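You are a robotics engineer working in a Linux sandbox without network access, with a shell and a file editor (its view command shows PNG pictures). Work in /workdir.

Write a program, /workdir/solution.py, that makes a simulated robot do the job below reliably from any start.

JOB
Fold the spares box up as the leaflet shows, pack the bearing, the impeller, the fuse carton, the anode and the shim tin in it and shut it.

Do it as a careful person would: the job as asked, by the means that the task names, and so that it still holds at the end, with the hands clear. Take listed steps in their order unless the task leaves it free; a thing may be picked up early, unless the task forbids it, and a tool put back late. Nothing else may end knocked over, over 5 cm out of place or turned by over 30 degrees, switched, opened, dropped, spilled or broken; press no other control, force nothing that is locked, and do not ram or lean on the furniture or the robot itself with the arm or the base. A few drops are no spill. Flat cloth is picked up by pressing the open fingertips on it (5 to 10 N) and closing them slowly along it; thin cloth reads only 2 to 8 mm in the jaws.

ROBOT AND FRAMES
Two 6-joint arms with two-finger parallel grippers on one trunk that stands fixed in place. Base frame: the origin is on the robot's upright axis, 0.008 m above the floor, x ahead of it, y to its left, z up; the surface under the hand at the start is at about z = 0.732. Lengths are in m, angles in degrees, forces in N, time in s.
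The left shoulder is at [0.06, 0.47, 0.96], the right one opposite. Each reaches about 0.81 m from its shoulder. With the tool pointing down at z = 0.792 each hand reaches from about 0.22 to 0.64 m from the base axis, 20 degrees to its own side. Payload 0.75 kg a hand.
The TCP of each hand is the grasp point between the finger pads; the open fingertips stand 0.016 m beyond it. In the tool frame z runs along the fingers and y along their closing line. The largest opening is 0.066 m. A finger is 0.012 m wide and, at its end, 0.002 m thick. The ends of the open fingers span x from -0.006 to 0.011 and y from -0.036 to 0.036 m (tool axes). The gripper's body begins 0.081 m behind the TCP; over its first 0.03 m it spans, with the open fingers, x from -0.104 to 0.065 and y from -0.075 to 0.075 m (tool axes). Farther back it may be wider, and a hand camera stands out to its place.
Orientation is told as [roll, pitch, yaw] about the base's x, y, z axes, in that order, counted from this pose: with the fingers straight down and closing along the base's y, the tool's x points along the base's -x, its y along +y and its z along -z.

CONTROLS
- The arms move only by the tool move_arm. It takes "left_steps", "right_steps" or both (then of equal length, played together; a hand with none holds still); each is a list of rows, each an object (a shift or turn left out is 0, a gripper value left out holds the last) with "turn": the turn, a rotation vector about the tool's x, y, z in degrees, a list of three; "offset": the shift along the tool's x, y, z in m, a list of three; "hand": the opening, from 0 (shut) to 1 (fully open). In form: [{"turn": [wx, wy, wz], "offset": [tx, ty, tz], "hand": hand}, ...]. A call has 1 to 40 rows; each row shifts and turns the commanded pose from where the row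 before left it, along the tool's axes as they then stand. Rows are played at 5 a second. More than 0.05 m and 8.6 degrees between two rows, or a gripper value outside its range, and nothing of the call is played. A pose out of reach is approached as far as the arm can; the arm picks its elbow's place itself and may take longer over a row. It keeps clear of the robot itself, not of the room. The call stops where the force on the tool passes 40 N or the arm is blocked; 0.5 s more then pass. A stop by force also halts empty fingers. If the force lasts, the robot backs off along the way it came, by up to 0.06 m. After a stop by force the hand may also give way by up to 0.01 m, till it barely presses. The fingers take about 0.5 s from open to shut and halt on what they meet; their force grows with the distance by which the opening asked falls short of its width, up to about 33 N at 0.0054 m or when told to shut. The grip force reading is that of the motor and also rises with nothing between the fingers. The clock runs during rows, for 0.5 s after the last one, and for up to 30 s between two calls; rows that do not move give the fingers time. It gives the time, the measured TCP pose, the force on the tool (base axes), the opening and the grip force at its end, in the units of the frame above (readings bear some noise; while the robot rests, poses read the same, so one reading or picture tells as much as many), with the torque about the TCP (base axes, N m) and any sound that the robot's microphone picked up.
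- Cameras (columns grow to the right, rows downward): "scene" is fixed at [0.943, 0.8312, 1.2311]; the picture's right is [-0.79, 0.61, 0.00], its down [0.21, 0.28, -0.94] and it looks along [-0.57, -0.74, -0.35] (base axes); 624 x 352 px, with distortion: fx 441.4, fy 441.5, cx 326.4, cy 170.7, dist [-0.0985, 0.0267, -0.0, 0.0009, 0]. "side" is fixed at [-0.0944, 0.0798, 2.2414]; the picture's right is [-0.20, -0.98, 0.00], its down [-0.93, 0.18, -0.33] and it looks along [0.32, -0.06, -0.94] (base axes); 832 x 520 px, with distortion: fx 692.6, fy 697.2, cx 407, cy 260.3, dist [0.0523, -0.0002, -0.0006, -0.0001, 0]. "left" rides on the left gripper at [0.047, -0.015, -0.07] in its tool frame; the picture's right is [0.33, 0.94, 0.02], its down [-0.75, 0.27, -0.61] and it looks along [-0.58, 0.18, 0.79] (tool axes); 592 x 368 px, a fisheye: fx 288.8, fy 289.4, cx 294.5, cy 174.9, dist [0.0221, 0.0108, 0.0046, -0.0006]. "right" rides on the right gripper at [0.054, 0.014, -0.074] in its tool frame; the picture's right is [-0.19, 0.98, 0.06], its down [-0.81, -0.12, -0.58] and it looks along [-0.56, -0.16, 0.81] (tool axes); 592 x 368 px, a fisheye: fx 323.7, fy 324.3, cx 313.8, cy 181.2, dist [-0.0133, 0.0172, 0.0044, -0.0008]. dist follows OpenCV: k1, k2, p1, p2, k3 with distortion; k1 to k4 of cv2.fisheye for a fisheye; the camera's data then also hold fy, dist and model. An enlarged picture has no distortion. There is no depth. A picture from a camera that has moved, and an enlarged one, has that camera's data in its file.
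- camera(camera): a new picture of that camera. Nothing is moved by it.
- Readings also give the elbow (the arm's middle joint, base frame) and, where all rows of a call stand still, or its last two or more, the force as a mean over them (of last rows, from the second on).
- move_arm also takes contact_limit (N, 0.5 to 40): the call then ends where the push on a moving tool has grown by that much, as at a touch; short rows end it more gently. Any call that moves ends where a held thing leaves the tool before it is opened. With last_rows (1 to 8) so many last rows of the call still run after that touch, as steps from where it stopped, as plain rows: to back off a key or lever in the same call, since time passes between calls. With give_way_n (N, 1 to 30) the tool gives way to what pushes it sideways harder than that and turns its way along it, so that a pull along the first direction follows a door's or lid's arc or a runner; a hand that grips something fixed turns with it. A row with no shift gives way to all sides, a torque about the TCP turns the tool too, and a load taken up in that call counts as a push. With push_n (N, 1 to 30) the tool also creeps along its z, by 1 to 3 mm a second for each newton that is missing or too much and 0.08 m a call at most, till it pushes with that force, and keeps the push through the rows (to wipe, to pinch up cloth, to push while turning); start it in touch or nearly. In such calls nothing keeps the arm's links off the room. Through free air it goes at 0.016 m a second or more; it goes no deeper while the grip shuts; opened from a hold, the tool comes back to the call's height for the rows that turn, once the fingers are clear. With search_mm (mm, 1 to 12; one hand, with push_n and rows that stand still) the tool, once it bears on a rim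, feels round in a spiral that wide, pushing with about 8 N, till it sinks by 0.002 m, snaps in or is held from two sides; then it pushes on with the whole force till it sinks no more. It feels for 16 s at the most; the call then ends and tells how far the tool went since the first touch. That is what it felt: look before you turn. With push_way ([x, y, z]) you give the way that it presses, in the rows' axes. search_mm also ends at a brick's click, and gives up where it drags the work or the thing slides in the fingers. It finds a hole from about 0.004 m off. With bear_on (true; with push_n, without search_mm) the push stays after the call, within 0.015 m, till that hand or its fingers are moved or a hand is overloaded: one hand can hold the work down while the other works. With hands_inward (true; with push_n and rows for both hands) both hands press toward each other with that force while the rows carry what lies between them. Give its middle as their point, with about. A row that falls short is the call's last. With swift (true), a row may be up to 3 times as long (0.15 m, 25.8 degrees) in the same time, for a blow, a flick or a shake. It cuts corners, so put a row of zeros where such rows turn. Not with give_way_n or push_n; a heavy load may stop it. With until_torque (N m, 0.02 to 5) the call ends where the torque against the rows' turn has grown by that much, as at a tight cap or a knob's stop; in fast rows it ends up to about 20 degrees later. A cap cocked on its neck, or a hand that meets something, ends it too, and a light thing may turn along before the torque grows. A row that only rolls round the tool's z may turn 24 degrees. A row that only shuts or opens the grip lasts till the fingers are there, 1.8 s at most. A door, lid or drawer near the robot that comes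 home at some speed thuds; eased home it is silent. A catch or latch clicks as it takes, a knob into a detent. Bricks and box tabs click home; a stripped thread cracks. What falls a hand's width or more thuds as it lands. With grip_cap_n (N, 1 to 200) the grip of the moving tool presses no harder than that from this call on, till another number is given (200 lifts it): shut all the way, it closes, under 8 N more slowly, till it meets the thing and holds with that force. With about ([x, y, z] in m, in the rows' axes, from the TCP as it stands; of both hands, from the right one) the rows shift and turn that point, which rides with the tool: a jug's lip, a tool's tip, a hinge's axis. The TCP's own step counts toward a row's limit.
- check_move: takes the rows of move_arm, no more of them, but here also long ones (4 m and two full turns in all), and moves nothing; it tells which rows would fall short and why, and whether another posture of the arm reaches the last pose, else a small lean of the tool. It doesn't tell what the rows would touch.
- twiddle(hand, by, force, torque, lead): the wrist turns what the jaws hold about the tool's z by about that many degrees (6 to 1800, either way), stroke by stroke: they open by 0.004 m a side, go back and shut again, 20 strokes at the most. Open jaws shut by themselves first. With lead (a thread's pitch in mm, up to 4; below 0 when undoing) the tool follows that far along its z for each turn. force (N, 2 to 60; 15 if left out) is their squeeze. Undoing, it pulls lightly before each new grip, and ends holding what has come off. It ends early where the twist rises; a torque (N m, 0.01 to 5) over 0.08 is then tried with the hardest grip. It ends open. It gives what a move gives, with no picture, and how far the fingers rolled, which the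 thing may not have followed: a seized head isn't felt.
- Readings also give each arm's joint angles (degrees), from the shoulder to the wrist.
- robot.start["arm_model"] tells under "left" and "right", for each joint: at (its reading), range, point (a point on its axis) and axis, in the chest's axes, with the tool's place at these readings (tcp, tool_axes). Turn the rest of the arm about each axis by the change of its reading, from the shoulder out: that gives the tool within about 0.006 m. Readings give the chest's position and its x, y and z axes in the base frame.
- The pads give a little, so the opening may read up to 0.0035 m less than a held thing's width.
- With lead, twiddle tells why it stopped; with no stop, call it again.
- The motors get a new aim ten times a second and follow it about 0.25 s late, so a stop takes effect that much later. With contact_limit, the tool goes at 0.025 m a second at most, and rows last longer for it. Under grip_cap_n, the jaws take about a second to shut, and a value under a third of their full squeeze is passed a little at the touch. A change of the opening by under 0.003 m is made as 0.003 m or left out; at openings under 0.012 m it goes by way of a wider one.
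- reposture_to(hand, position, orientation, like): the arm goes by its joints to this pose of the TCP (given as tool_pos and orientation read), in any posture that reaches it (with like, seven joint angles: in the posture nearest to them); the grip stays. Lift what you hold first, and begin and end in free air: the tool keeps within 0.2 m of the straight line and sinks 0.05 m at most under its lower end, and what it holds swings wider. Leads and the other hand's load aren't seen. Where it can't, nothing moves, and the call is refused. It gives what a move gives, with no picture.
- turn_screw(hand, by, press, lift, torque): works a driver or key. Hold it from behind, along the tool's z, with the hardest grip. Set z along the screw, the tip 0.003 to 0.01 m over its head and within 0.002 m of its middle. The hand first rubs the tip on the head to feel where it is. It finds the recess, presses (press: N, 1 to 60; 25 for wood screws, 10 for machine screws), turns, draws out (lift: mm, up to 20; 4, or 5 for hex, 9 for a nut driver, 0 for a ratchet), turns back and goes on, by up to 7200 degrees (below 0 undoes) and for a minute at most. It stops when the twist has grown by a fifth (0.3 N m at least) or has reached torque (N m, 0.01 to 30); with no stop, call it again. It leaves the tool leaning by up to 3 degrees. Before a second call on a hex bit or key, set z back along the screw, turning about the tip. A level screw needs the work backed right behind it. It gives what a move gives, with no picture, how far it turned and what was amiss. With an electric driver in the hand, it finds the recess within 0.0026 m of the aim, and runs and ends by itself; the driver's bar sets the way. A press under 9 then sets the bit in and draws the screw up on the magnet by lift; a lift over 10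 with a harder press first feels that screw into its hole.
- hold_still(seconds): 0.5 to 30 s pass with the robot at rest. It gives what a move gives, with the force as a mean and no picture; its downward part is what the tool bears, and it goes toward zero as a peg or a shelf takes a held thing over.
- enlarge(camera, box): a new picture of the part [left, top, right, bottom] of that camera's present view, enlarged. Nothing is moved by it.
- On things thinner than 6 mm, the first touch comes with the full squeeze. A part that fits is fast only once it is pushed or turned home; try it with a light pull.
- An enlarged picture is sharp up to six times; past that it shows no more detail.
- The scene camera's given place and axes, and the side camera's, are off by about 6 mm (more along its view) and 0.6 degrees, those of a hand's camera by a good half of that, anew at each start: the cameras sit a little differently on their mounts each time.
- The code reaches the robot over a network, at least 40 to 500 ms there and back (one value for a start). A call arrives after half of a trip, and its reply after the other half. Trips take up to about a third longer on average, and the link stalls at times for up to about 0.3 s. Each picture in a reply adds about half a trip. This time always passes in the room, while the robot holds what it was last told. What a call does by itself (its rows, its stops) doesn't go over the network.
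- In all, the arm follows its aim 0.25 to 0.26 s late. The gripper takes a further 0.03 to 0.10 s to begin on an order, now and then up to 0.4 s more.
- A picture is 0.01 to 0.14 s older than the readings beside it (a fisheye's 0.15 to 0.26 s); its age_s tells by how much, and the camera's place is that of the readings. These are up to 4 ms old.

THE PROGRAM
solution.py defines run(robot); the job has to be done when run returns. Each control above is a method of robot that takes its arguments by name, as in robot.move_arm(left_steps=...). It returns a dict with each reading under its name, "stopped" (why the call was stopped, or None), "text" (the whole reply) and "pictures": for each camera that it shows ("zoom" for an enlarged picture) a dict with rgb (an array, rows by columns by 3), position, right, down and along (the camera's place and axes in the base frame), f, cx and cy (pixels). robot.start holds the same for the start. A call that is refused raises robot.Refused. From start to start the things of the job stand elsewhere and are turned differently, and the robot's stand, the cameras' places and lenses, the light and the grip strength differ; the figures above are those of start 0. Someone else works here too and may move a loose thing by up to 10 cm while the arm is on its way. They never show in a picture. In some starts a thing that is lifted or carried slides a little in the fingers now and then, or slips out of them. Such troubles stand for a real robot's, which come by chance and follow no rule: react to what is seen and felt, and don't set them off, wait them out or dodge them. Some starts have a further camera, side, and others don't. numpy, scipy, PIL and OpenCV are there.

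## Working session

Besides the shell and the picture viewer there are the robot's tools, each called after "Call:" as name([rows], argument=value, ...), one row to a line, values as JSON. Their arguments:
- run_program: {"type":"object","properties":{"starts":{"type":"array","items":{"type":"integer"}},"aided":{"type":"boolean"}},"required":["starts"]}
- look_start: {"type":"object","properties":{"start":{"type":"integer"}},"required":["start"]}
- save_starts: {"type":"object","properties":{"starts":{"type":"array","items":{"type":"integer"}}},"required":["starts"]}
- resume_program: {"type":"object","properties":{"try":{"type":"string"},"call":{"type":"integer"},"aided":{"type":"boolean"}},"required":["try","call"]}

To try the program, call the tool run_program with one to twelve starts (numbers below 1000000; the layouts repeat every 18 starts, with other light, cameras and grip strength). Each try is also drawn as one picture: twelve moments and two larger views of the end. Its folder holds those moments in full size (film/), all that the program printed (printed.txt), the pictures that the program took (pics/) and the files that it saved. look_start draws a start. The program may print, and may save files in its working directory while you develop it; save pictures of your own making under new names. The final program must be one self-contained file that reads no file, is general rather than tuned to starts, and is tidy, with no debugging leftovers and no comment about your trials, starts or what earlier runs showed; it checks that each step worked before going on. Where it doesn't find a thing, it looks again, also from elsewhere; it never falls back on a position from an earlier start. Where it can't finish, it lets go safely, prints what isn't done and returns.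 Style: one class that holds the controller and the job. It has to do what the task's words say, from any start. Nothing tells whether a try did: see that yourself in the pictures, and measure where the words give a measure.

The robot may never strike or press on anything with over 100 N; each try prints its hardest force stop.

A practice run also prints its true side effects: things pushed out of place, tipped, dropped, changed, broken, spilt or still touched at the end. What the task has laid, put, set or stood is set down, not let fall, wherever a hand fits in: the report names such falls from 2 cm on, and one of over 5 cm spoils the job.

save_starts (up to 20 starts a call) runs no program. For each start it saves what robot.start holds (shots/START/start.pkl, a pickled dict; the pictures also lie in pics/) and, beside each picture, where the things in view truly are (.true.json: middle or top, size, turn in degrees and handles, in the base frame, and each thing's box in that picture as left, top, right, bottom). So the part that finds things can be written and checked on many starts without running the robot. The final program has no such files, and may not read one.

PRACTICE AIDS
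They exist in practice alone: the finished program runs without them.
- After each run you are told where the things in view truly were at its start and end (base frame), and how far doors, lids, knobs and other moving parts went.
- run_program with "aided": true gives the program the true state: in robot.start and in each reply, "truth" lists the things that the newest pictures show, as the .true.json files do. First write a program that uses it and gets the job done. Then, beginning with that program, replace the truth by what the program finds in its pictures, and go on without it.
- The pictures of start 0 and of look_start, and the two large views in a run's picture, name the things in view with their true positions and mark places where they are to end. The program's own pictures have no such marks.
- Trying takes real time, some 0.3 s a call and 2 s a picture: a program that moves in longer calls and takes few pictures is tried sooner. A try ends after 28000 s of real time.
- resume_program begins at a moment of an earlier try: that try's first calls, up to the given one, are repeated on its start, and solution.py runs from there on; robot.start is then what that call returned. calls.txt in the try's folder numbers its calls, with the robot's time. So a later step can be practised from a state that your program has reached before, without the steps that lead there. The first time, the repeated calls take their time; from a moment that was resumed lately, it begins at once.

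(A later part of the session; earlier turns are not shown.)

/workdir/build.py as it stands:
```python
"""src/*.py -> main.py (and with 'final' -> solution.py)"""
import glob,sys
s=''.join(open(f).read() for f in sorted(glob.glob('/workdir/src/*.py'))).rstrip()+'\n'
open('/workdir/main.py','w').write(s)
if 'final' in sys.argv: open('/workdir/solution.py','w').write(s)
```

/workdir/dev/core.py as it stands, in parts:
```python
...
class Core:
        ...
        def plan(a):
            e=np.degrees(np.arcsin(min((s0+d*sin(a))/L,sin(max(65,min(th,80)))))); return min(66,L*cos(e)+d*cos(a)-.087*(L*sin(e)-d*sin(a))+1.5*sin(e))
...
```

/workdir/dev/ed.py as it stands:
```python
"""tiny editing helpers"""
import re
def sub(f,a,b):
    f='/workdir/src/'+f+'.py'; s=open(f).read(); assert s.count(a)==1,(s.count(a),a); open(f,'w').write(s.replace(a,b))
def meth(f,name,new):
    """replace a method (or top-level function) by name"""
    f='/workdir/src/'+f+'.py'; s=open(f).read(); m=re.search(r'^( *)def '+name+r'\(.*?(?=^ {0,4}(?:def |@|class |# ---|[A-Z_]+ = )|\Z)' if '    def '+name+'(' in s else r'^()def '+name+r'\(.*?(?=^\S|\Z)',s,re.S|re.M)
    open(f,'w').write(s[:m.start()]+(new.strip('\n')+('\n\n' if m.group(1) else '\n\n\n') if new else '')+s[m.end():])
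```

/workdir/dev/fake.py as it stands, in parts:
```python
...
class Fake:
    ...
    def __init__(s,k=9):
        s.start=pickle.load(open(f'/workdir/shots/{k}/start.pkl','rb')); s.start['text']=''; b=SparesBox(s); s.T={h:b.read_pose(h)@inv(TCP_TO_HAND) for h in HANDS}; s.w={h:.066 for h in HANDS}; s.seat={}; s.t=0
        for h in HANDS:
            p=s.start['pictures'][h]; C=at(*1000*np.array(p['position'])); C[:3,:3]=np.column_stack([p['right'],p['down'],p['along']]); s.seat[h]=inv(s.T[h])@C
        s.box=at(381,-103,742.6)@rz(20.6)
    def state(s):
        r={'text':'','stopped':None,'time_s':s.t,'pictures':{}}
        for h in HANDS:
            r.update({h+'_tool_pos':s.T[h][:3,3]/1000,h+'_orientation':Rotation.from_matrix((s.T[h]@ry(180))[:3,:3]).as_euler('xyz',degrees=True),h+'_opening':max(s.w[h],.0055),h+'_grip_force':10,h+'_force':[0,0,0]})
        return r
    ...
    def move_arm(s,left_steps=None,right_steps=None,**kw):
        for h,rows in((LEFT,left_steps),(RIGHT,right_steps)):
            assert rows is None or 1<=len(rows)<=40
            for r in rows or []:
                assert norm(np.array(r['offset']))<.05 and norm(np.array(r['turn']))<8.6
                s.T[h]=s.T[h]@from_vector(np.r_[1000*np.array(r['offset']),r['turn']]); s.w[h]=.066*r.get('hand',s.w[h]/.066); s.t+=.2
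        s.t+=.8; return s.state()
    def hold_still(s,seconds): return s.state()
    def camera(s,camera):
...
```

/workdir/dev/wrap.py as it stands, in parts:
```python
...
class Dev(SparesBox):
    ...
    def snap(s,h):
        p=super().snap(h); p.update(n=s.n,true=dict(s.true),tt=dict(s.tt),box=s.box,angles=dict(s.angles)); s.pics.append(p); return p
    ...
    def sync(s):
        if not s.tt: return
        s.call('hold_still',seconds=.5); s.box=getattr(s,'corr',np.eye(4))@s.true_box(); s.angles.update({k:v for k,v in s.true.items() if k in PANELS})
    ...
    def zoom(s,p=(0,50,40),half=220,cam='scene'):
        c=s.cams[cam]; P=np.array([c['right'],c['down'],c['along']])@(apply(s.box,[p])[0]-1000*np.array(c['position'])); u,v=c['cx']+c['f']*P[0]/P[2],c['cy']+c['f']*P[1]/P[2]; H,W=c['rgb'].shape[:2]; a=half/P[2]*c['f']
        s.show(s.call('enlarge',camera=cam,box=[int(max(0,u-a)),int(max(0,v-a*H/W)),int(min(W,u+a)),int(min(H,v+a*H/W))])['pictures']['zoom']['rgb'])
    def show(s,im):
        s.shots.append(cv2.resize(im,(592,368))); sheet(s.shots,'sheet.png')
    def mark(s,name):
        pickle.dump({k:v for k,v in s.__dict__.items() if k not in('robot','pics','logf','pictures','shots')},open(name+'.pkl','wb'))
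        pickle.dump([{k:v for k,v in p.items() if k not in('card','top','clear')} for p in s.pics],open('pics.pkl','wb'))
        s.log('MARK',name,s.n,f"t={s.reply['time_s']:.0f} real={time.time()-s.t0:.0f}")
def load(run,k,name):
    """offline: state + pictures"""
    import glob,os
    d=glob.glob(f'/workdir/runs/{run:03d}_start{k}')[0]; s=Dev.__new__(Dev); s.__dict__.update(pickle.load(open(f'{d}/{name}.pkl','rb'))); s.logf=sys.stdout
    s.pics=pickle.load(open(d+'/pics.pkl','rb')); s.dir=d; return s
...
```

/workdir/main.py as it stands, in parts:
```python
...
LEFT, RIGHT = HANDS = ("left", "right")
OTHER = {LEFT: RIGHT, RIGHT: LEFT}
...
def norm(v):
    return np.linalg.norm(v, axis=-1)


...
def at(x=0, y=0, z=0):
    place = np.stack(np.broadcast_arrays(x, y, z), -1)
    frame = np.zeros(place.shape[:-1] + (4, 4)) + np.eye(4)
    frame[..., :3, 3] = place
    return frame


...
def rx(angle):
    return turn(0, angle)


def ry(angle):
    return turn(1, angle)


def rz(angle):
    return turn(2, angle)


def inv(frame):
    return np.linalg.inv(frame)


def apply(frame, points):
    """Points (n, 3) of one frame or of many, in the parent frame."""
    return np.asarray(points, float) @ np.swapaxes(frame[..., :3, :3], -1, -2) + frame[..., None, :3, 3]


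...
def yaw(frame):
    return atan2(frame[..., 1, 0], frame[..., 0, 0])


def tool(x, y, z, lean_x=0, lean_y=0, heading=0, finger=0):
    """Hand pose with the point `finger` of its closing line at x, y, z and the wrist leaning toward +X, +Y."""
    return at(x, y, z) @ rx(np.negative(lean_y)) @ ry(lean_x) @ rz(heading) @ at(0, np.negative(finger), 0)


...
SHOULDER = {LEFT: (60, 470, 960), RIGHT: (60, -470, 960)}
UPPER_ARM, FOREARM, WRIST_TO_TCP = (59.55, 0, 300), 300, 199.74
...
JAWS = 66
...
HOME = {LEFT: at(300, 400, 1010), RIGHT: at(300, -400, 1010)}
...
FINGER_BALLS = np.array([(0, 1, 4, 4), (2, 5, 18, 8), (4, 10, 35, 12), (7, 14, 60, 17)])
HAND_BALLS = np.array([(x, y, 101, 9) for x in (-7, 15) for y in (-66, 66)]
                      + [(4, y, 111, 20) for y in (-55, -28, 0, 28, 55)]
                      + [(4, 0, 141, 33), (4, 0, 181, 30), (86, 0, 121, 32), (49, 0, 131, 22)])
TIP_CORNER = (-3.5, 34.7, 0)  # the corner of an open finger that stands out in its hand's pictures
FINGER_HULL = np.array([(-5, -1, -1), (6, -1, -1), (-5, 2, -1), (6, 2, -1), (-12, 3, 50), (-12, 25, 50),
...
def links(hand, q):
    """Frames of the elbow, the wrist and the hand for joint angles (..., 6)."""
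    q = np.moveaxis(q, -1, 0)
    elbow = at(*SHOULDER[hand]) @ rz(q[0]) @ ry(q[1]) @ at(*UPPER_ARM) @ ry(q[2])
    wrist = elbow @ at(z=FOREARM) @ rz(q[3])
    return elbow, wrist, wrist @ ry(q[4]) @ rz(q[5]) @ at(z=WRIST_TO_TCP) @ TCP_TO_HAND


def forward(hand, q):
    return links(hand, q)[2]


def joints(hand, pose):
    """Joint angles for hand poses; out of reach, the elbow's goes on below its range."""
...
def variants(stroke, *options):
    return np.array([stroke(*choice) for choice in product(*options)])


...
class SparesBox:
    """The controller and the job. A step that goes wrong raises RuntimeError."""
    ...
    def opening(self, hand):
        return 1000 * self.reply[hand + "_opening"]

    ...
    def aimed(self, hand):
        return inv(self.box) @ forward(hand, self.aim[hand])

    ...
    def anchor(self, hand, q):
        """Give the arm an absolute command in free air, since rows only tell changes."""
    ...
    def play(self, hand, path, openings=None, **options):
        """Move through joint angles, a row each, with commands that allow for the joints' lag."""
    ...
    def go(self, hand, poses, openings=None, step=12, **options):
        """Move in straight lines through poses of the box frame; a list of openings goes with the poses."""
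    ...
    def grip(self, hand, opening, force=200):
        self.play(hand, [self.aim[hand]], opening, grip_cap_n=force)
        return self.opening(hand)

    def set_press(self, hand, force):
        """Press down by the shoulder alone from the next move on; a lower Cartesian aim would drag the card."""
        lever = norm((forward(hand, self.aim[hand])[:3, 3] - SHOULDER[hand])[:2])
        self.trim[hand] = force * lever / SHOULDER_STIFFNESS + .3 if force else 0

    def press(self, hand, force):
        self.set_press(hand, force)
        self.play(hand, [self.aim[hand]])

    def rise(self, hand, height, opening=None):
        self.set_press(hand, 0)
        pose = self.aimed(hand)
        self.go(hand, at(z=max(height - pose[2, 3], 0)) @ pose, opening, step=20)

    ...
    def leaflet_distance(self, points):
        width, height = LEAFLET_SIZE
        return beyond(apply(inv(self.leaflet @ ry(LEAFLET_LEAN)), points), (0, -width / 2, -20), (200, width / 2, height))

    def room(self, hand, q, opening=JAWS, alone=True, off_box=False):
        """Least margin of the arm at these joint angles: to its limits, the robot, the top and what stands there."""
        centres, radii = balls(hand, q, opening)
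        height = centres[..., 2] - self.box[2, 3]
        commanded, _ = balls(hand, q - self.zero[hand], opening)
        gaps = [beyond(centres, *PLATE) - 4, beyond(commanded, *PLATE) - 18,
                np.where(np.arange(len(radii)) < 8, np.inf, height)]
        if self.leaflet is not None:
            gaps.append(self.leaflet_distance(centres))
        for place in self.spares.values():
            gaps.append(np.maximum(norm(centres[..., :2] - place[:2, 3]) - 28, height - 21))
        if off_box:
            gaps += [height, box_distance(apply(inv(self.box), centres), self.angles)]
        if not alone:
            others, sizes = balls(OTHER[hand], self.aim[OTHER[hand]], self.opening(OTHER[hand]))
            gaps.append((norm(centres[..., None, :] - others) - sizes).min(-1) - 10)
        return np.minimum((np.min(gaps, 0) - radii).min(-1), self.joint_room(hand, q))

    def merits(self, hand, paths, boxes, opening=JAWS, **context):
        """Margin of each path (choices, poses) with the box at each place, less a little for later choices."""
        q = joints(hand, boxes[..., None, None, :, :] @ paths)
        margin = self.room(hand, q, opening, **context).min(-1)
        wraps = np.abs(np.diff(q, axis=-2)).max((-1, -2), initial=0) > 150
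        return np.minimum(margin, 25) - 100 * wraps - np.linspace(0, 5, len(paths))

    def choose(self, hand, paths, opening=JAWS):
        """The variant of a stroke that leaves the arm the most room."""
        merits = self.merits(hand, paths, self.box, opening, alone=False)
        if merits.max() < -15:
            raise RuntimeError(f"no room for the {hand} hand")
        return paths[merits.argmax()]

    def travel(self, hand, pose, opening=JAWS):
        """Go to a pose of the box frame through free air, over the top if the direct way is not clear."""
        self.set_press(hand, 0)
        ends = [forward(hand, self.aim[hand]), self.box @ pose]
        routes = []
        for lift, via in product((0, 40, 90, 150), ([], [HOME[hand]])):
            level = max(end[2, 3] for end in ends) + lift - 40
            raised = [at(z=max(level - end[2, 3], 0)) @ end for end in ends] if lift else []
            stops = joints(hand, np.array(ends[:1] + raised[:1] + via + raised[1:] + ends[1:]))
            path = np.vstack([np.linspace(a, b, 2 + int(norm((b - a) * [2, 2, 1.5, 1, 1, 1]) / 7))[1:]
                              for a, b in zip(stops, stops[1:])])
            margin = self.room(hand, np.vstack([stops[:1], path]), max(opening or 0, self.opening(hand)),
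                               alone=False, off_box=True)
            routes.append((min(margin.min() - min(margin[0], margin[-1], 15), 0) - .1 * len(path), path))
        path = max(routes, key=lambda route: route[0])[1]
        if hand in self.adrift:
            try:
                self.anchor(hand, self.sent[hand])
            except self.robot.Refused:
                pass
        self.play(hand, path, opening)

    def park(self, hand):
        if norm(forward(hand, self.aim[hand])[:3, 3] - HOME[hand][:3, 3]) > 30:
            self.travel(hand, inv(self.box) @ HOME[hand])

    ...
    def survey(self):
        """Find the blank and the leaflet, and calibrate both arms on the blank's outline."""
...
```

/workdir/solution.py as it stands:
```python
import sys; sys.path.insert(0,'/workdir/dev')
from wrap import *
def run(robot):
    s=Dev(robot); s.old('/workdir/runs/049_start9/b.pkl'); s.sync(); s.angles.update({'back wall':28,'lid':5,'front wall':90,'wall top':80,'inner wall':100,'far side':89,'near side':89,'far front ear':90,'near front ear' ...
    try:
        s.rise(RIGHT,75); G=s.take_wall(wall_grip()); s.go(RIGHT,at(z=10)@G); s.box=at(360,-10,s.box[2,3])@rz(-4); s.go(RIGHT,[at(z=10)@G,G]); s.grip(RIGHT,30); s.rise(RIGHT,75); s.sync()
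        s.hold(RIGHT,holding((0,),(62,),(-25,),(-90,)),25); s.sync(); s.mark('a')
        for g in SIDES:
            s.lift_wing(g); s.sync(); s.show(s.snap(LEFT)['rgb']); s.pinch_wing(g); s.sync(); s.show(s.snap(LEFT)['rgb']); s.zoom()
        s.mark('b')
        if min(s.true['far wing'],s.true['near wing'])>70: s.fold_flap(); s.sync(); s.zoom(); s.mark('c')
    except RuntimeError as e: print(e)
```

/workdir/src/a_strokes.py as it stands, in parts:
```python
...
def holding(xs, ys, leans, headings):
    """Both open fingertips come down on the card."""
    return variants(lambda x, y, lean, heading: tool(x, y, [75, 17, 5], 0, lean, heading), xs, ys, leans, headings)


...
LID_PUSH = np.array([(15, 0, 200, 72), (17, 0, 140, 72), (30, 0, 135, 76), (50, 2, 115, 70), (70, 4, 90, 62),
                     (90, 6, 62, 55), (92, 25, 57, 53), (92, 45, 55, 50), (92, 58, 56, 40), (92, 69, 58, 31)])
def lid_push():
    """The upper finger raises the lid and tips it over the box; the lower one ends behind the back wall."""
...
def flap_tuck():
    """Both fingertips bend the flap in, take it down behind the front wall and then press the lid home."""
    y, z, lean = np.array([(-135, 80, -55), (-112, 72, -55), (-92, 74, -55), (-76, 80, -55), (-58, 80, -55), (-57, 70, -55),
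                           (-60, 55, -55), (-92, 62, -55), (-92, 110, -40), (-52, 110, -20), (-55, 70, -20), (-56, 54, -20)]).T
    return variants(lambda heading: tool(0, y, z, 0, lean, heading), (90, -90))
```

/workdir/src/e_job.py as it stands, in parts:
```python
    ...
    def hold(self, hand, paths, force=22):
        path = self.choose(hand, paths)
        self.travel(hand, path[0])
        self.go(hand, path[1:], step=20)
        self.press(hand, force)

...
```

View /workdir/runs/053_start9/sheet.png

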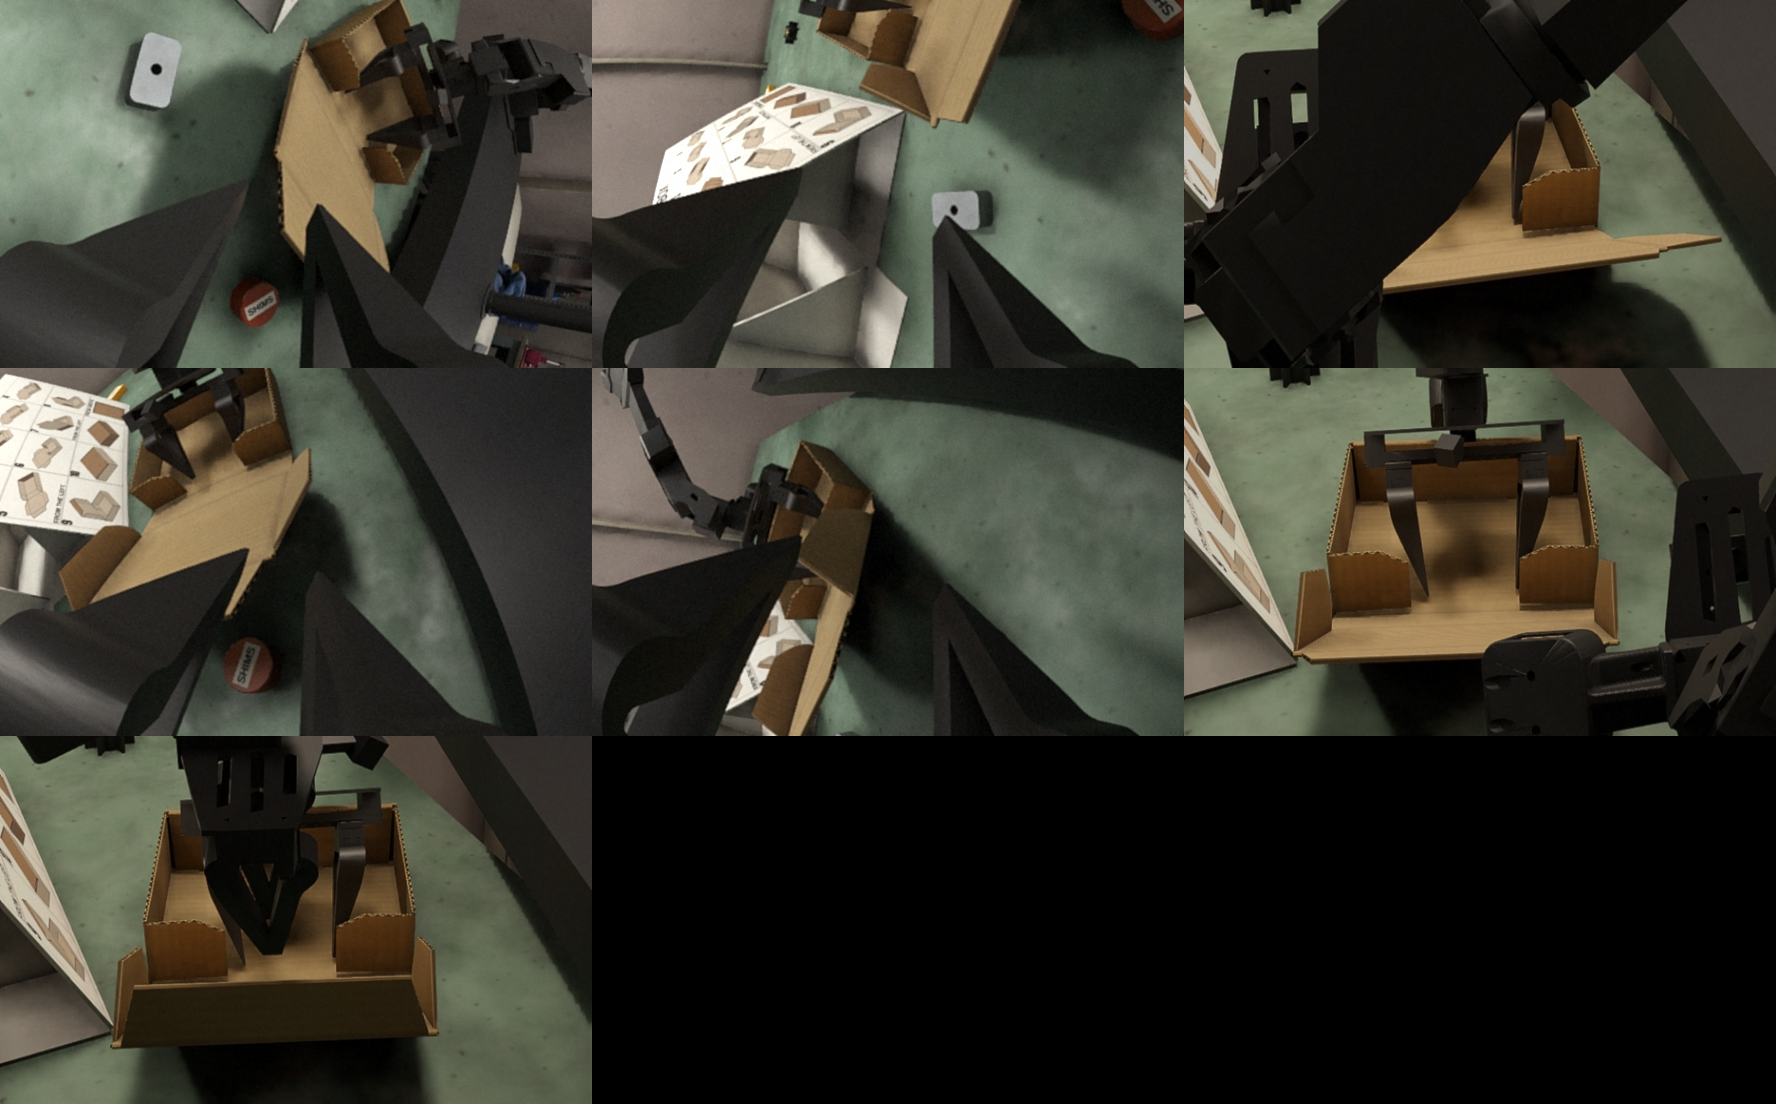

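```bash
cd /workdir
cat > dev/lay.py <<'E'
"""true layouts from shots"""
from wrap import *
import glob,json
NAMES=['bearing','impeller','fuse carton','anode','shim tin']
def truth(k):
    T={}
    for f in glob.glob(f'/workdir/shots/{k}/pics/*.true.json'):
        d=json.load(open(f))
        for t in (d if isinstance(d,list) else d.get('things',d.get('truth'))): T[t['name']]=t
    return T
def place(t): return at(*1000*np.array(t['centre']))@rz(t['yaw'])
def foot(t): p=place(t)@rz(90)@at(-96.5); p[2,3]=1000*t['foot_top_z'][0]; return p
def layout(k):
    T=truth(k)
    class R: start={'left_opening':.066,'right_opening':.066}
    s=SparesBox(R); s.box=place(T['spares box']); s.leaflet=foot(T['leaflet']); s.spares={n:place(T[n]) for n in NAMES if n in T}; s.T=T; return s
E
cd dev && python3 - <<'E'
from lay import *
for k in range(18):
    s=layout(k); print(k,s.box[:2,3].round(),round(yaw(s.box)),'lf',s.leaflet[:2,3].round(),round(yaw(s.leaflet)),*[f"{n[:3]}({p[0,3]:.0f},{p[1,3]:.0f}|{min(norm(p[:2,3]-SHOULDER[h][:2]) for h in HANDS):.0f},{s.leaflet_distance(p[None,:3,3]+[0,0,60])[0]:.0f})" for n,p in s.spares.items()],[n for n in s.T if not n.startswith('spares') and n not in NAMES+['leaflet']])
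E
```

```text
Traceback (most recent call last):
  File "<stdin>", line 3, in <module>
  File "/workdir/dev/lay.py", line 16, in layout
    s=SparesBox(R); s.box=place(T['spares box']); s.leaflet=foot(T['leaflet']); s.spares={n:place(T[n]) for n in NAMES if n in T}; s.T=T; return s
                                                                 ~^^^^^^^^^^^
KeyError: 'leaflet'
```

```bash
cd /workdir/dev && python3 - <<'E'
from lay import *
print([k for k in range(18) if 'leaflet' not in truth(k)])
s=open('lay.py').read()
s=s.replace("    return T\n","""    for f in sorted(glob.glob(f'/workdir/runs/*_start{k}/survey.pkl')):
        for n,t in pickle.load(open(f,'rb'))['tt'].items(): T.setdefault(n,t)
    return T
""").replace("s.leaflet=foot(T['leaflet'])","s.leaflet=foot(T['leaflet']) if 'leaflet' in T else s.box@at(180,30)")
open('lay.py','w').write(s)
E
python3 - <<'E'
from lay import *
for k in range(18):
    s=layout(k); print(k,s.box[:2,3].round(),round(yaw(s.box)),'lf',s.leaflet[:2,3].round(),round(yaw(s.leaflet)),*[f"{n[:2]}({p[0,3]:.0f},{p[1,3]:.0f}|{min(norm(p[:2,3]-SHOULDER[h][:2]) for h in HANDS):.0f},{s.leaflet_distance(p[None,:3,3]+[0,0,60])[0]:.0f})" for n,p in s.spares.items() if min(norm(p[:2,3]-SHOULDER[h][:2]) for h in HANDS)>570 or s.leaflet_distance(p[None,:3,3]+[0,0,60])[0]<90 or p[0,3]<290])
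E
```

```text
[0, 1, 2, 4, 5, 6, 7, 8, 9, 10, 11, 12, 13, 14, 15, 16, 17]
0 [ 324. -240.] 0 lf [ 505. -181.] -6 be(648,90|700,74) an(478,-434|420,57)
1 [ 324. -109.] 26 lf [473.  -3.] 26 fu(415,225|431,20) an(569,244|557,-30)
2 [394. -63.] 30 lf [535.  53.] 30 be(489,363|442,81) im(220,459|160,314) an(707,-218|694,113) sh(672,-361|622,244)
3 [415.   9.] 35 lf [576.  61.] 37 fu(646,-128|678,85) an(257,433|200,286) sh(657,-245|638,161)
4 [326. -85.] 2 lf [505. -49.] 2 sh(552,154|585,-9)
5 [ 363. -234.] 7 lf [ 538. -182.] 7 be(649,-389|595,9) an(519,-410|463,76)
6 [ 365. -108.] 14 lf [532. -35.] 14 sh(583,241|571,46)
7 [ 342. -163.] 1 lf [ 521. -130.] 1
8 [ 253. -146.] -4 lf [ 446. -227.] -11 be(284,-447|225,142) fu(586,69|661,107) an(372,-484|312,79)
9 [ 381. -103.] 21 lf [538. -10.] 21 fu(675,-428|616,235) an(540,221|541,5)
10 [ 302. -155.] 4 lf [ 479. -113.] 4 be(495,-400|441,87) an(257,-447|198,273)
11 [ 341. -138.] 10 lf [513. -77.] 10 be(654,-410|597,142)
12 [375. -67.] 35 lf [505.  61.] 35 be(269,279|283,140) im(691,-230|675,143) fu(577,-217|576,135) an(439,371|392,82)
13 [ 337. -239.] -4 lf [ 519. -222.] -4 be(487,-490|427,75) im(608,170|625,187) an(650,-524|592,82)
14 [ 351. -215.] 31 lf [ 527. -187.] 5
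15 [429. -98.] 5 lf [606. -52.] 5 be(593,248|577,93) sh(770,-365|718,116)
16 [ 354. -115.] 5 lf [531. -69.] 5 be(540,195|553,53) an(281,-393|234,295) sh(639,-432|580,161)
17 [376.  -5.] 34 lf [508. 121.] 34 be(573,-204|578,174) an(687,-178|692,146) sh(430,346|390,21)
```

```bash
cd /workdir && cat >> src/a_strokes.py <<'E'
# Length, width, and the squeeze (N) that each spare is held with.
SPARES = {"bearing": (47, 47, 25), "impeller": (52, 52, 14), "fuse carton": (56, 38, 5), "anode": (52, 30, 25),
          "shim tin": (44, 44, 14)}
SLOTS = at([50, -50, 50, -50, 0], [39, 39, -32, -32, 3], 1.5)
PITCHES = np.array([0, 12, -12, 24, -24, 35, -35, 45, -45])


def grasp(heading, pitch, roll=0):
    """Hand pose in the frame of a spare, whose origin lies under its middle, with x along its length."""
    return at(z=12) @ rz(heading) @ ry(pitch) @ rx(roll) @ at(z=-7 + np.abs(roll) / 2.5)


E
cat >> src/e_job.py <<'E'
    # ------------------------------------------------------------ packing and shutting

    def plan_packing(self, name, place):
        """The hand, its opening, the grasp and the pose in the box that leave the most room."""
        length, width, _ = SPARES[name]
        free = [slot for slot in SLOTS
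                if all(norm((self.box @ slot - other)[:2, 3]) > 45 for other in self.spares.values())] or [SLOTS[-1]]
        headings = range(0, 360, 30 if length == width else 90)
        above, plans = at(z=np.array([0, 60])), []
        for hand, pitch in product(HANDS, PITCHES):
            ends = np.array([slot @ grasp(heading, pitch) for slot in free for heading in range(0, 360, 15)])
            for span in {width, length}:
                fits = self.merits(hand, (above + at(z=8) - at()) @ ends[:, None], self.box, span + 6, off_box=True)
                fits -= 4 * (norm(ends[:, :2, 3]) < 20)
                choices = [(heading, roll) for roll in (0, 10, -10) for heading in headings
                           if length == width or bool(heading % 180) == (span == length)]
                starts = np.array([inv(self.box) @ place @ grasp(heading, pitch, roll) for heading, roll in choices])
                rooms = self.merits(hand, above @ starts[:, None], self.box, min(span + 22, JAWS))
                rooms -= [abs(roll) for _, roll in choices]
                merit = min(rooms.max() / 2, fits.max(), 6) - abs(pitch) / 12 - 4 * (span > width)
                plans.append((merit, hand, span, starts[rooms.argmax()], ends[fits.argmax()]))
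        return max(plans, key=lambda plan: plan[0])

    def pack(self, name):
        place = self.spares.pop(name)
        merit, hand, span, start, end = self.plan_packing(name, place)
        self.park(OTHER[hand])
        self.travel(hand, at(z=50) @ start, min(span + 22, JAWS))
        self.go(hand, start, step=15)
        held = self.grip(hand, 0, SPARES[name][2])
        if held < 12:
            raise RuntimeError(f"the {name} is not in the jaws")
        self.go(hand, at(z=32) @ start)
        self.travel(hand, at(z=62) @ end, None)
        self.go(hand, [at(z=10) @ end, at(z=-2) @ end])
        self.grip(hand, self.opening(hand) + 8)
        self.go(hand, at(z=65) @ end, step=20)
        self.spares[name] = at(*(self.box @ end @ at(z=7))[:2, 3], self.box[2, 3])

    def shut(self):
        push, tuck = self.choose(LEFT, lid_push(), 30), self.choose(RIGHT, flap_tuck())
        self.hold(RIGHT, holding((0,), (-25,), (-38,), (-90, 90)), 15)
        openings = np.interp(LID_PUSH[:, 0], [30, 70], [0, JAWS])
        self.travel(LEFT, at(0, 60, 10) @ push[0], 0)
        for i in range(len(push)):
            self.go(LEFT, push[i], openings[i:i + 1], grip_cap_n=200)
            if LID_PUSH[i, 1] == 45:
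                self.rise(RIGHT, 12)
                self.go(RIGHT, [at(0, -30, 55) @ self.aimed(RIGHT), at(0, -110, 68) @ self.aimed(RIGHT)], step=20)
                self.angles.update({"back wall": 90, "lid": 45})
                self.travel(RIGHT, tuck[0])
        for pose in tuck[1:]:
            self.go(RIGHT, pose)
        self.press(RIGHT, 15)

E
python3 build.py; cat > solution.py <<'E'
import sys; sys.path.insert(0,'/workdir/dev')
from wrap import *
def run(robot):
    s=Dev(robot,'/workdir/runs/053_start9/c.pkl'); s.reply=robot.start
    try:
        s.rise(RIGHT,75); s.park(LEFT); s.park(RIGHT); s.sync()
        for n in SPARES: t=s.tt[n]; s.spares[n]=at(*1000*np.array(t['centre'][:2]),s.box[2,3]-1.5)@rz(t['yaw'])
        for n in SPARES: s.pack(n)
        s.park(LEFT); s.park(RIGHT); s.sync(); s.zoom(cam='side'); s.mark('a'); s.shut(); s.zoom(); s.mark('b')
        s.go(LEFT,at(0,20,50)@s.aimed(LEFT)); s.rise(RIGHT,120); s.sync(); s.show(s.snap(RIGHT)['rgb'])
    except RuntimeError as e: print(e)
E
sed -i "s/    def hold_still(s,seconds): return s.state()/    def hold_still(s,seconds): return s.state()\n    def enlarge(s,camera,box): return {'text':'','pictures':{'zoom':s.start['pictures'][camera]}}/; s/max(s.w\[h\],.0055)/max(s.w[h],s.least)/; s/s.seat={}; s.t=0/s.seat={}; s.t=0; s.least=.0055/; s/        for h,rows in((LEFT/        s.least=.03 if kw.get('grip_cap_n') in(25,14,5) else .0055 if 'grip_cap_n' in kw else s.least\n        for h,rows in((LEFT/" dev/fake.py; python3 dev/fake.py; grep -c . /tmp/dry/log.txt
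```

```text
no room for the right hand
53
```

```bash
cd /workdir && python3 - <<'E'
import sys; sys.path.insert(0,'/workdir/dev')
from ed import *
meth('a_strokes','flap_tuck','''
def flap_tuck():
    """Both fingertips back the front wall, then bend the flap in, take it down behind the wall and press the lid."""
    y, z, lean = np.array([(-125, 60, -55), (-85, 40, -55), (-125, 50, -55), (-112, 72, -55), (-92, 74, -55), (-76, 80, -55),
                           (-58, 80, -55), (-57, 70, -55), (-60, 55, -55), (-92, 62, -55), (-92, 110, -40),
                           (-52, 110, -20), (-55, 70, -20), (-56, 54, -20)]).T
    return variants(lambda heading: tool(0, y, z, 0, lean, heading), (90, -90))
''')
meth('e_job','shut','''
    def shut(self):
        push, tuck = self.choose(LEFT, lid_push(), 30), self.choose(RIGHT, flap_tuck())
        self.travel(RIGHT, tuck[0])
        self.go(RIGHT, tuck[1])
        openings = np.interp(LID_PUSH[:, 0], [30, 70], [0, JAWS])
        self.travel(LEFT, at(0, 60, 10) @ push[0], 0)
        for i in range(len(push)):
            self.go(LEFT, push[i], openings[i:i + 1], grip_cap_n=200)
        for pose in tuck[2:]:
            self.go(RIGHT, pose)
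        self.press(RIGHT, 15)
''')
E
python3 build.py; python3 dev/fake.py; grep -c . /tmp/dry/log.txt; cd dev; python3 - <<'E'
from wrap import *
s=load(53,9,'c'); P=lid_push()[0]; T=flap_tuck()[0]
s.aim[LEFT]=joints(LEFT,s.box@P[-1]); s.reply['left_opening']=.066
print(s.room(RIGHT,joints(RIGHT,s.box@T),alone=False)); print(apply(P,[(0,33,0),(0,-33,0)])[4:,:,1:].reshape(-1,4))
E
```

```text
82
[53.9 33.9 43.9 62.6 66.  65.1 60.3 61.8 48.9 55.9 38.6 46.1 25.3 19.5]
[[157.2  73.6 126.2 131.9]
 [116.1  57.1  78.2 111.2]
 [ 96.5  48.6  56.8 101.3]
 [ 84.2  38.3  41.8  88.9]
 [ 83.5  37.3  33.   79.8]
 [ 82.7  36.9  26.1  70.9]]
```

Call:
resume_program(try="053_start9", call=349, aided=true)

```text
start 9: the program ran to its end; ended at 667 s after 26 calls; force stops 0; side effects: none; picture: runs/054_start9/film.png
truly, at the start (base frame, m): spares box middle [0.381, -0.103, 0.743], turned 21.0 degrees; bearing middle [0.384, -0.399, 0.752], turned 77.0 degrees; spares box inside top [0.38, -0.101, 0.744], turned 21.0 degrees; impeller middle [0.495, -0.364, 0.752], turned 123.0 degrees; fuse carton middle [0.675, -0.428, 0.751], turned -122.0 degrees; anode middle [0.54, 0.221, 0.751], turned 127.0 degrees; shim tin middle [0.339, 0.292, 0.752], turned -120.0 degrees; spares box lid middle [0.308, 0.091, 0.743], turned to 0.0 degrees (shut 90.0, open 0.0); spares box back wall middle [0.343, -0.003, 0.743], turned to -0.0 degrees (shut 90.0, open 0.0); spares box inner wall middle [0.438, -0.254, 0.743], turned to -0.0 degrees (shut 90.0, open 0.0); spares box right lid wing middle [0.411, 0.133, 0.743], turned to 0.0 degrees (shut 90.0, open 0.0); spares box wall top middle [0.428, -0.228, 0.743], turned to -0.0 degrees (shut 90.0, open 0.0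); spares box left front ear middle [0.305, -0.246, 0.743], turned to -0.0 degrees (shut 90.0, open 0.0); spares box right back ear middle [0.457, 0.039, 0.743], turned to 0.0 degrees (shut 90.0, open 0.0); spares box front wall middle [0.418, -0.202, 0.743], turned to -0.0 degrees (shut 90.0, open 0.0); spares box lid flap middle [0.274, 0.182, 0.743], turned to 0.0 degrees (shut 90.0, open 0.0)
truly, at the end (base frame, m): spares box middle [0.365, -0.012, 0.743], turned -9.0 degrees; bearing middle [0.32, 0.032, 0.755], turned -54.0 degrees; spares box inside top [0.366, -0.01, 0.744], turned -9.0 degrees; impeller middle [0.366, -0.01, 0.755], turned -10.0 degrees; fuse carton middle [0.728, -0.454, 0.751], turned -117.0 degrees; anode middle [0.54, 0.221, 0.751], turned 127.0 degrees; shim tin middle [0.339, 0.292, 0.752], turned -120.0 degrees; spares box lid flap middle [0.406, 0.252, 0.85], turned to 52.9 degrees (shut 90.0, open 0.0); spares box left lid wing middle [0.303, 0.19, 0.814], turned to 88.4 degrees (shut 90.0, open 0.0); leaflet middle [0.669, -0.112, 0.874], turned -71.0 degrees; spares box lid middle [0.395, 0.182, 0.796], turned to 5.2 degrees (shut 90.0, open 0.0); spares box right lid wing middle [0.484, 0.162, 0.814], turned to 93.1 degrees (shut 90.0, open 0.0); compressor liner middle [1.009, -0.235, 0.781], turned -62.0 degrees; spares box right front ear middle [0.42, -0.099, 0.768], turned to 89.6 degrees (shut 90.0, open 0.0); spares box left back ear middle [0.308, 0.075, 0.768], turned to 91.5 degrees (shut 90.0, open 0.0); spares box back wall middle [0.381, 0.092, 0.752], turned to 21.7 degrees (shut 90.0, open 0.0)
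truly, parts that move: spares box lid turns from 90 (shut) to 0 (open) degrees: 0 at the start, 0 to 13.5 on the way, 5.2 at the end; spares box back wall turns from 90 (shut) to 0 (open) degrees: -0 at the start, -0 to 28.8 on the way, 21.7 at the end; spares box inner wall turns from 90 (shut) to 0 (open) degrees: -0 at the start, -0 to 99.2 on the way, 98 at the end; spares box right lid wing turns from 90 (shut) to 0 (open) degrees: 0 at the start, 0 to 172 on the way, 93.1 at the end; spares box wall top turns from 90 (shut) to 0 (open) degrees: -0 at the start, -0 to 81.3 on the way, 81.1 at the end; spares box left front ear turns from 90 (shut) to 0 (open) degrees: -0 at the start, -0 to 89.7 on the way, 89.6 at the end; spares box right back ear turns from 90 (shut) to 0 (open) degrees: 0 at the start, 0 to 92.3 on the way, 92.2 at the end; spares box front wall turns from 90 (shut) to 0 (open) degrees: -0 at the start, -0 to 90.1 on the way, 89.5 at the end
the fuse carton is not in the jaws
```

```bash
cd /workdir && sed -n '4,26p' runs/054_start9/log.txt | cut -c1-90 | grep -v travel; cat > solution.py <<'E'
import sys; sys.path.insert(0,'/workdir/dev')
from wrap import *
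def run(robot):
    s=Dev(robot,'/workdir/runs/053_start9/c.pkl'); s.reply=robot.start
    def true(n): t=s.tt[n]; s.spares[n]=at(*1000*np.array(t['centre'][:2]),s.box[2,3]-1.5)@rz(t['yaw'])
    try:
        s.rise(RIGHT,75); s.park(LEFT); s.park(RIGHT); s.sync()
        for n in SPARES: true(n)
        for n in SPARES:
            for k in range(3):
                try: true(n); s.pack(n); break
                except RuntimeError as e:
                    for h in HANDS: s.rise(h,80,66)
        s.park(LEFT); s.park(RIGHT); s.sync(); s.zoom(cam='side'); s.mark('a'); s.shut(); s.zoom(); s.mark('b')
        s.go(LEFT,at(0,20,50)@s.aimed(LEFT)); s.rise(RIGHT,120); s.sync(); s.show(s.snap(RIGHT)['rgb'])
    except RuntimeError as e: print(e); s.zoom(); s.show(s.snap(RIGHT)['rgb'])
E
```

```text
356 r pack/go [  77 -381    4] w66 N0 P6  @-0,0,0,-0
357 r pack/grip [  76 -381    3] w46 N22 P5  @-0,0,0,-0
358 r pack/go [  76 -381   35] w46 N23 P-11  @-0,0,0,-0
361 r pack/go [-50  40   8] w46 N23 P9  @-0,0,0,-0
362 r pack/grip [-50  39   4] w55 N0 P5  @-0,0,0,-0
363 r pack/go [-50  39  71] w55 N0 P-7  @-0,0,0,-0
366 r pack/go [ 182 -329    3] w66 N0 P4  @-0,0,0,-0
367 r pack/grip [ 182 -330    2] w41 N13 P4  @-0,0,0,-0
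368 r pack/go [ 182 -329   35] w41 N13 P-8  @-0,0,0,-0
370 r pack/go [0 3 6] w41 N13 P7  @-0,0,0,-0
371 r pack/grip [0 3 4] w48 N0 P4  @-0,0,0,-0
372 r pack/go [ 0  3 72] w48 N0 P-7  @-0,0,0,-0
374 r pack/go [ 370 -365    7] w60 N0 P4  @-0,0,0,-0
375 r pack/grip [ 367 -366    2] w0 N0 P3  @-0,0,0,-0
```

Call:
resume_program(try="053_start9", call=349, aided=true)

```text
start 9: the program ran to its end; ended at 733 s after 49 calls; force stops 1, the hardest at 52 N; side effects: sb box lid is still touched; anode was let fall 3 cm into its place; picture: runs/055_start9/film.png
truly, at the start (base frame, m): spares box middle [0.381, -0.103, 0.743], turned 21.0 degrees; bearing middle [0.384, -0.399, 0.752], turned 77.0 degrees; spares box inside top [0.38, -0.101, 0.744], turned 21.0 degrees; impeller middle [0.495, -0.364, 0.752], turned 123.0 degrees; fuse carton middle [0.675, -0.428, 0.751], turned -122.0 degrees; anode middle [0.54, 0.221, 0.751], turned 127.0 degrees; shim tin middle [0.339, 0.292, 0.752], turned -120.0 degrees; spares box lid middle [0.308, 0.091, 0.743], turned to 0.0 degrees (shut 90.0, open 0.0); spares box back wall middle [0.343, -0.003, 0.743], turned to -0.0 degrees (shut 90.0, open 0.0); spares box inner wall middle [0.438, -0.254, 0.743], turned to -0.0 degrees (shut 90.0, open 0.0); spares box right lid wing middle [0.411, 0.133, 0.743], turned to 0.0 degrees (shut 90.0, open 0.0); spares box wall top middle [0.428, -0.228, 0.743], turned to -0.0 degrees (shut 90.0, open 0.0); spares box left front ear middle [0.305, -0.246, 0.743], turned to -0.0 degrees (shut 90.0, open 0.0); spares box right back ear middle [0.457, 0.039, 0.743], turned to 0.0 degrees (shut 90.0, open 0.0); spares box front wall middle [0.418, -0.202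, 0.743], turned to -0.0 degrees (shut 90.0, open 0.0); spares box lid flap middle [0.274, 0.182, 0.743], turned to 0.0 degrees (shut 90.0, open 0.0)
truly, at the end (base frame, m): spares box middle [0.32, 0.045, 0.751], turned 0.0 degrees; bearing middle [0.271, 0.014, 0.759], turned -28.0 degrees; spares box inside top [0.32, 0.046, 0.753], turned 0.0 degrees; impeller middle [0.325, 0.012, 0.763], turned -8.0 degrees; fuse carton middle [0.44, 0.034, 0.769], turned -4.0 degrees; anode middle [0.29, -0.018, 0.765], turned 0.0 degrees; shim tin middle [0.393, 0.263, 0.753], turned -120.0 degrees; spares box lid middle [0.319, 0.251, 0.758], turned to -9.1 degrees (shut 90.0, open 0.0); spares box lid flap middle [0.317, 0.34, 0.774], turned to 51.6 degrees (shut 90.0, open 0.0); spares box right lid wing middle [0.408, 0.255, 0.785], turned to 93.0 degrees (shut 90.0, open 0.0); spares box left lid wing middle [0.225, 0.254, 0.769], turned to 88.2 degrees (shut 90.0, open 0.0); spares box back wall middle [0.319, 0.151, 0.755], turned to 8.9 degrees (shut 90.0, open 0.0); spares box right back ear middle [0.387, 0.122, 0.781], turned to 92.1 degrees (shut 90.0, open 0.0); spares box left back ear middle [0.249, 0.122, 0.77], turned to 91.4 degrees (shut 90.0, open 0.0); spares box right side middle [0.414, 0.045, 0.784], turned to 89.5 degrees (shut 90.0, open 0.0); spares box left side middle [0.222, 0.044, 0.768], turned to 89.5 degrees (shut 90.0, open 0.0)
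truly, parts that move: spares box lid turns from 90 (shut) to 0 (open) degrees: 0 at the start, -10.4 to 5.2 on the way, -9.1 at the end; spares box back wall turns from 90 (shut) to 0 (open) degrees: -0 at the start, -0 to 21.8 on the way, 8.9 at the end; spares box inner wall turns from 90 (shut) to 0 (open) degrees: -0 at the start, -0 to 98 on the way, 87.7 at the end; spares box right lid wing turns from 90 (shut) to 0 (open) degrees: 0 at the start, 0 to 93.1 on the way, 93 at the end; spares box wall top turns from 90 (shut) to 0 (open) degrees: -0 at the start, -0 to 92.8 on the way, 92.6 at the end; spares box left front ear turns from 90 (shut) to 0 (open) degrees: -0 at the start, -0 to 89.6 on the way, 89.6 at the end; spares box right back ear turns from 90 (shut) to 0 (open) degrees: 0 at the start, 0 to 92.2 on the way, 92.1 at the end; spares box front wall turns from 90 (shut) to 0 (open) degrees: -0 at the start, -0 to 89.5 on the way, 89.5 at the end
stopped in row 1 (left hand): the force on the tool passed its limit at 52 N (the readings are from after the stop); the commanded pose is now the measured one
```

```bash
cd /workdir && sed -n '27,60p' runs/055_start9/log.txt | cut -c1-170
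```

```text
377 r pack/travel [159 -39  52] w38 N5 P-3  @-0,0,0,-0
378 r pack/travel [54 36 53] w37 N4 P-1  @-56,14,0,7
379 r pack/go [60 53 50] w38 N5 P31  @-50,28,0,8
380 r pack/grip [61 54 50] w46 N0 P29  @-50,31,0,8
381 r pack/go [50 41 71] w46 N0 P-7  @-53,29,0,8
382 r park/travel [  10 -375  268] w66 N0 P3  @-53,29,0,8
383 r park/travel [  -7 -392  267] w66 N0 P2  @-53,29,0,8
384 l pack/travel [134 263 272] w52 N0 P-10  @-53,29,0,8
385 l pack/travel [138 257  52] w52 N0 P5  @-53,29,0,8
386 l pack/go [136 257   3] w52 N0 P4  @-53,29,0,8
387 l pack/grip [135 257   0] w30 N23 P3  @-53,29,0,8
388 l pack/go [136 257  30] w30 N23 P-10  @-53,29,0,8
389 l pack/travel [-50 -30  66] w30 N23 P3  @-53,29,0,8
390 l pack/go [-43 -47  48] w30 N23 P31 wt91 iw88 @-52,25,15,8 tilt11
391 l pack/grip [-43 -51  47] w38 N0 P29 wt93 @-50,21,21,8 tilt15
392 l pack/go [-49 -33  71] w37 N0 P-8  @-49,23,0,8
393 l pack/travel [-71 298  54] w66 N0 P5 bw12 @-53,53,0,9
394 l pack/go [-63 295  20] w64 N0 P38 l-10 bw8 @-52,49,10,8 tilt6
395 l pack/grip [-55 290  21] w0 N26 P28  @-58,54,11,11 tilt7
396 l rise/go [-58 292  20] w37 N0 P3 bw9 @-53,49,8,9 tilt5 stops so far: 1, the hardest at 52 N stopped in row 1 (left hand): the force on the tool passed its limit at 5
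```

```bash
cd /workdir
python3 - <<'E'
import sys; sys.path.insert(0,'/workdir/dev')
from ed import *
meth('b_motion','travel','''
    def travel(self, hand, pose, opening=JAWS):
        """Go to a pose of the box frame by the shortest route through free air; an opening of None keeps the grip."""
        self.set_press(hand, 0)
        start, end = forward(hand, self.aim[hand]), self.box @ pose
        routes = []
        for lift in (0, 25, 55, 95, 145, 200):
            high_start, high_end = (at(z=max(start[2, 3], end[2, 3]) + lift - each[2, 3]) @ each for each in (start, end))
            for via in ([high_start], [high_end], [high_start, high_end], [high_start, HOME[hand], high_end]):
                stops = joints(hand, np.array([start, *via, end]))
                path = np.vstack([np.linspace(a, b, 1 + int(np.ceil(norm((b - a) * [2, 2, 1.5, 1, 1, 1]) / 7)))[1:]
                                  for a, b in zip(stops, stops[1:])] + [stops[-1:]])
                margin = self.room(hand, path, max(opening or 0, self.opening(hand)), alone=False, off_box=True,
                                   loaded=opening is None)
                routes.append((len(path) + (np.maximum(22 - margin, 0) ** 2).sum() / 10, path))
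        if hand in self.adrift:
            try:
                self.anchor(hand, self.sent[hand])
            except self.robot.Refused:
                pass
        self.play(hand, min(routes, key=lambda route: route[0])[1], opening)
''')
sub('b_motion','''alone=True, off_box=False):
        """Least margin of the arm at these joint angles: to its limits, the robot, the top and what stands there."""
        centres, radii = balls(hand, q, opening)
        height = centres[..., 2] - self.box[2, 3]
        commanded, _ = balls(hand, q - self.zero[hand], opening)''','''alone=True, off_box=False, loaded=False):
        """Least margin of the arm at these joint angles: to its limits, the robot, the top and what stands there."""
        centres, radii = balls(hand, q, opening, loaded)
        height = centres[..., 2] - self.box[2, 3]
        commanded, _ = balls(hand, q - self.zero[hand], opening, loaded)''')
meth('a_head','balls','''
def balls(hand, q, opening, loaded=False):
    """Centres and radii of balls round the fingers (the first eight), the hand, the forearm and a held spare."""
    elbow, _, pose = links(hand, q)
    finger = FINGER_BALLS + [0, opening / 2, 0, 0]
    lens = [(-52, 15 if hand == RIGHT else -15, 102, 22)]
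    groups = [(pose, np.vstack([finger, finger * [1, -1, 1, 1], HAND_BALLS, lens])), (elbow, FOREARM_BALLS)]
    if loaded:
        groups.append((at(*np.moveaxis(pose[..., :3, 3], -1, 0)), LOAD_BALLS))
    return (np.concatenate([apply(frame, group[:, :3]) for frame, group in groups], -2),
            np.concatenate([group[:, 3] for _, group in groups]))
''')
sub('a_head','TIP_CORNER =','''FOREARM_BALLS = np.array([(0, 0, z, 33) for z in range(FOREARM, 0, -50)])
LOAD_BALLS = np.array([(x, y, 5, 14) for x in (-16, 16) for y in (-16, 16)])
TIP_CORNER =''')
sub('a_strokes','"impeller": (52, 52, 14)','"impeller": (46, 46, 14)')
sub('e_job','fits -= 4 * (norm','fits -= 6 * (norm')
sub('e_job','self.travel(hand, at(z=62) @ end, None)','self.travel(hand, at(z=70) @ end, None)')
E
python3 build.py; python3 dev/fake.py; grep -c . /tmp/dry/log.txt
```

```text
83
```

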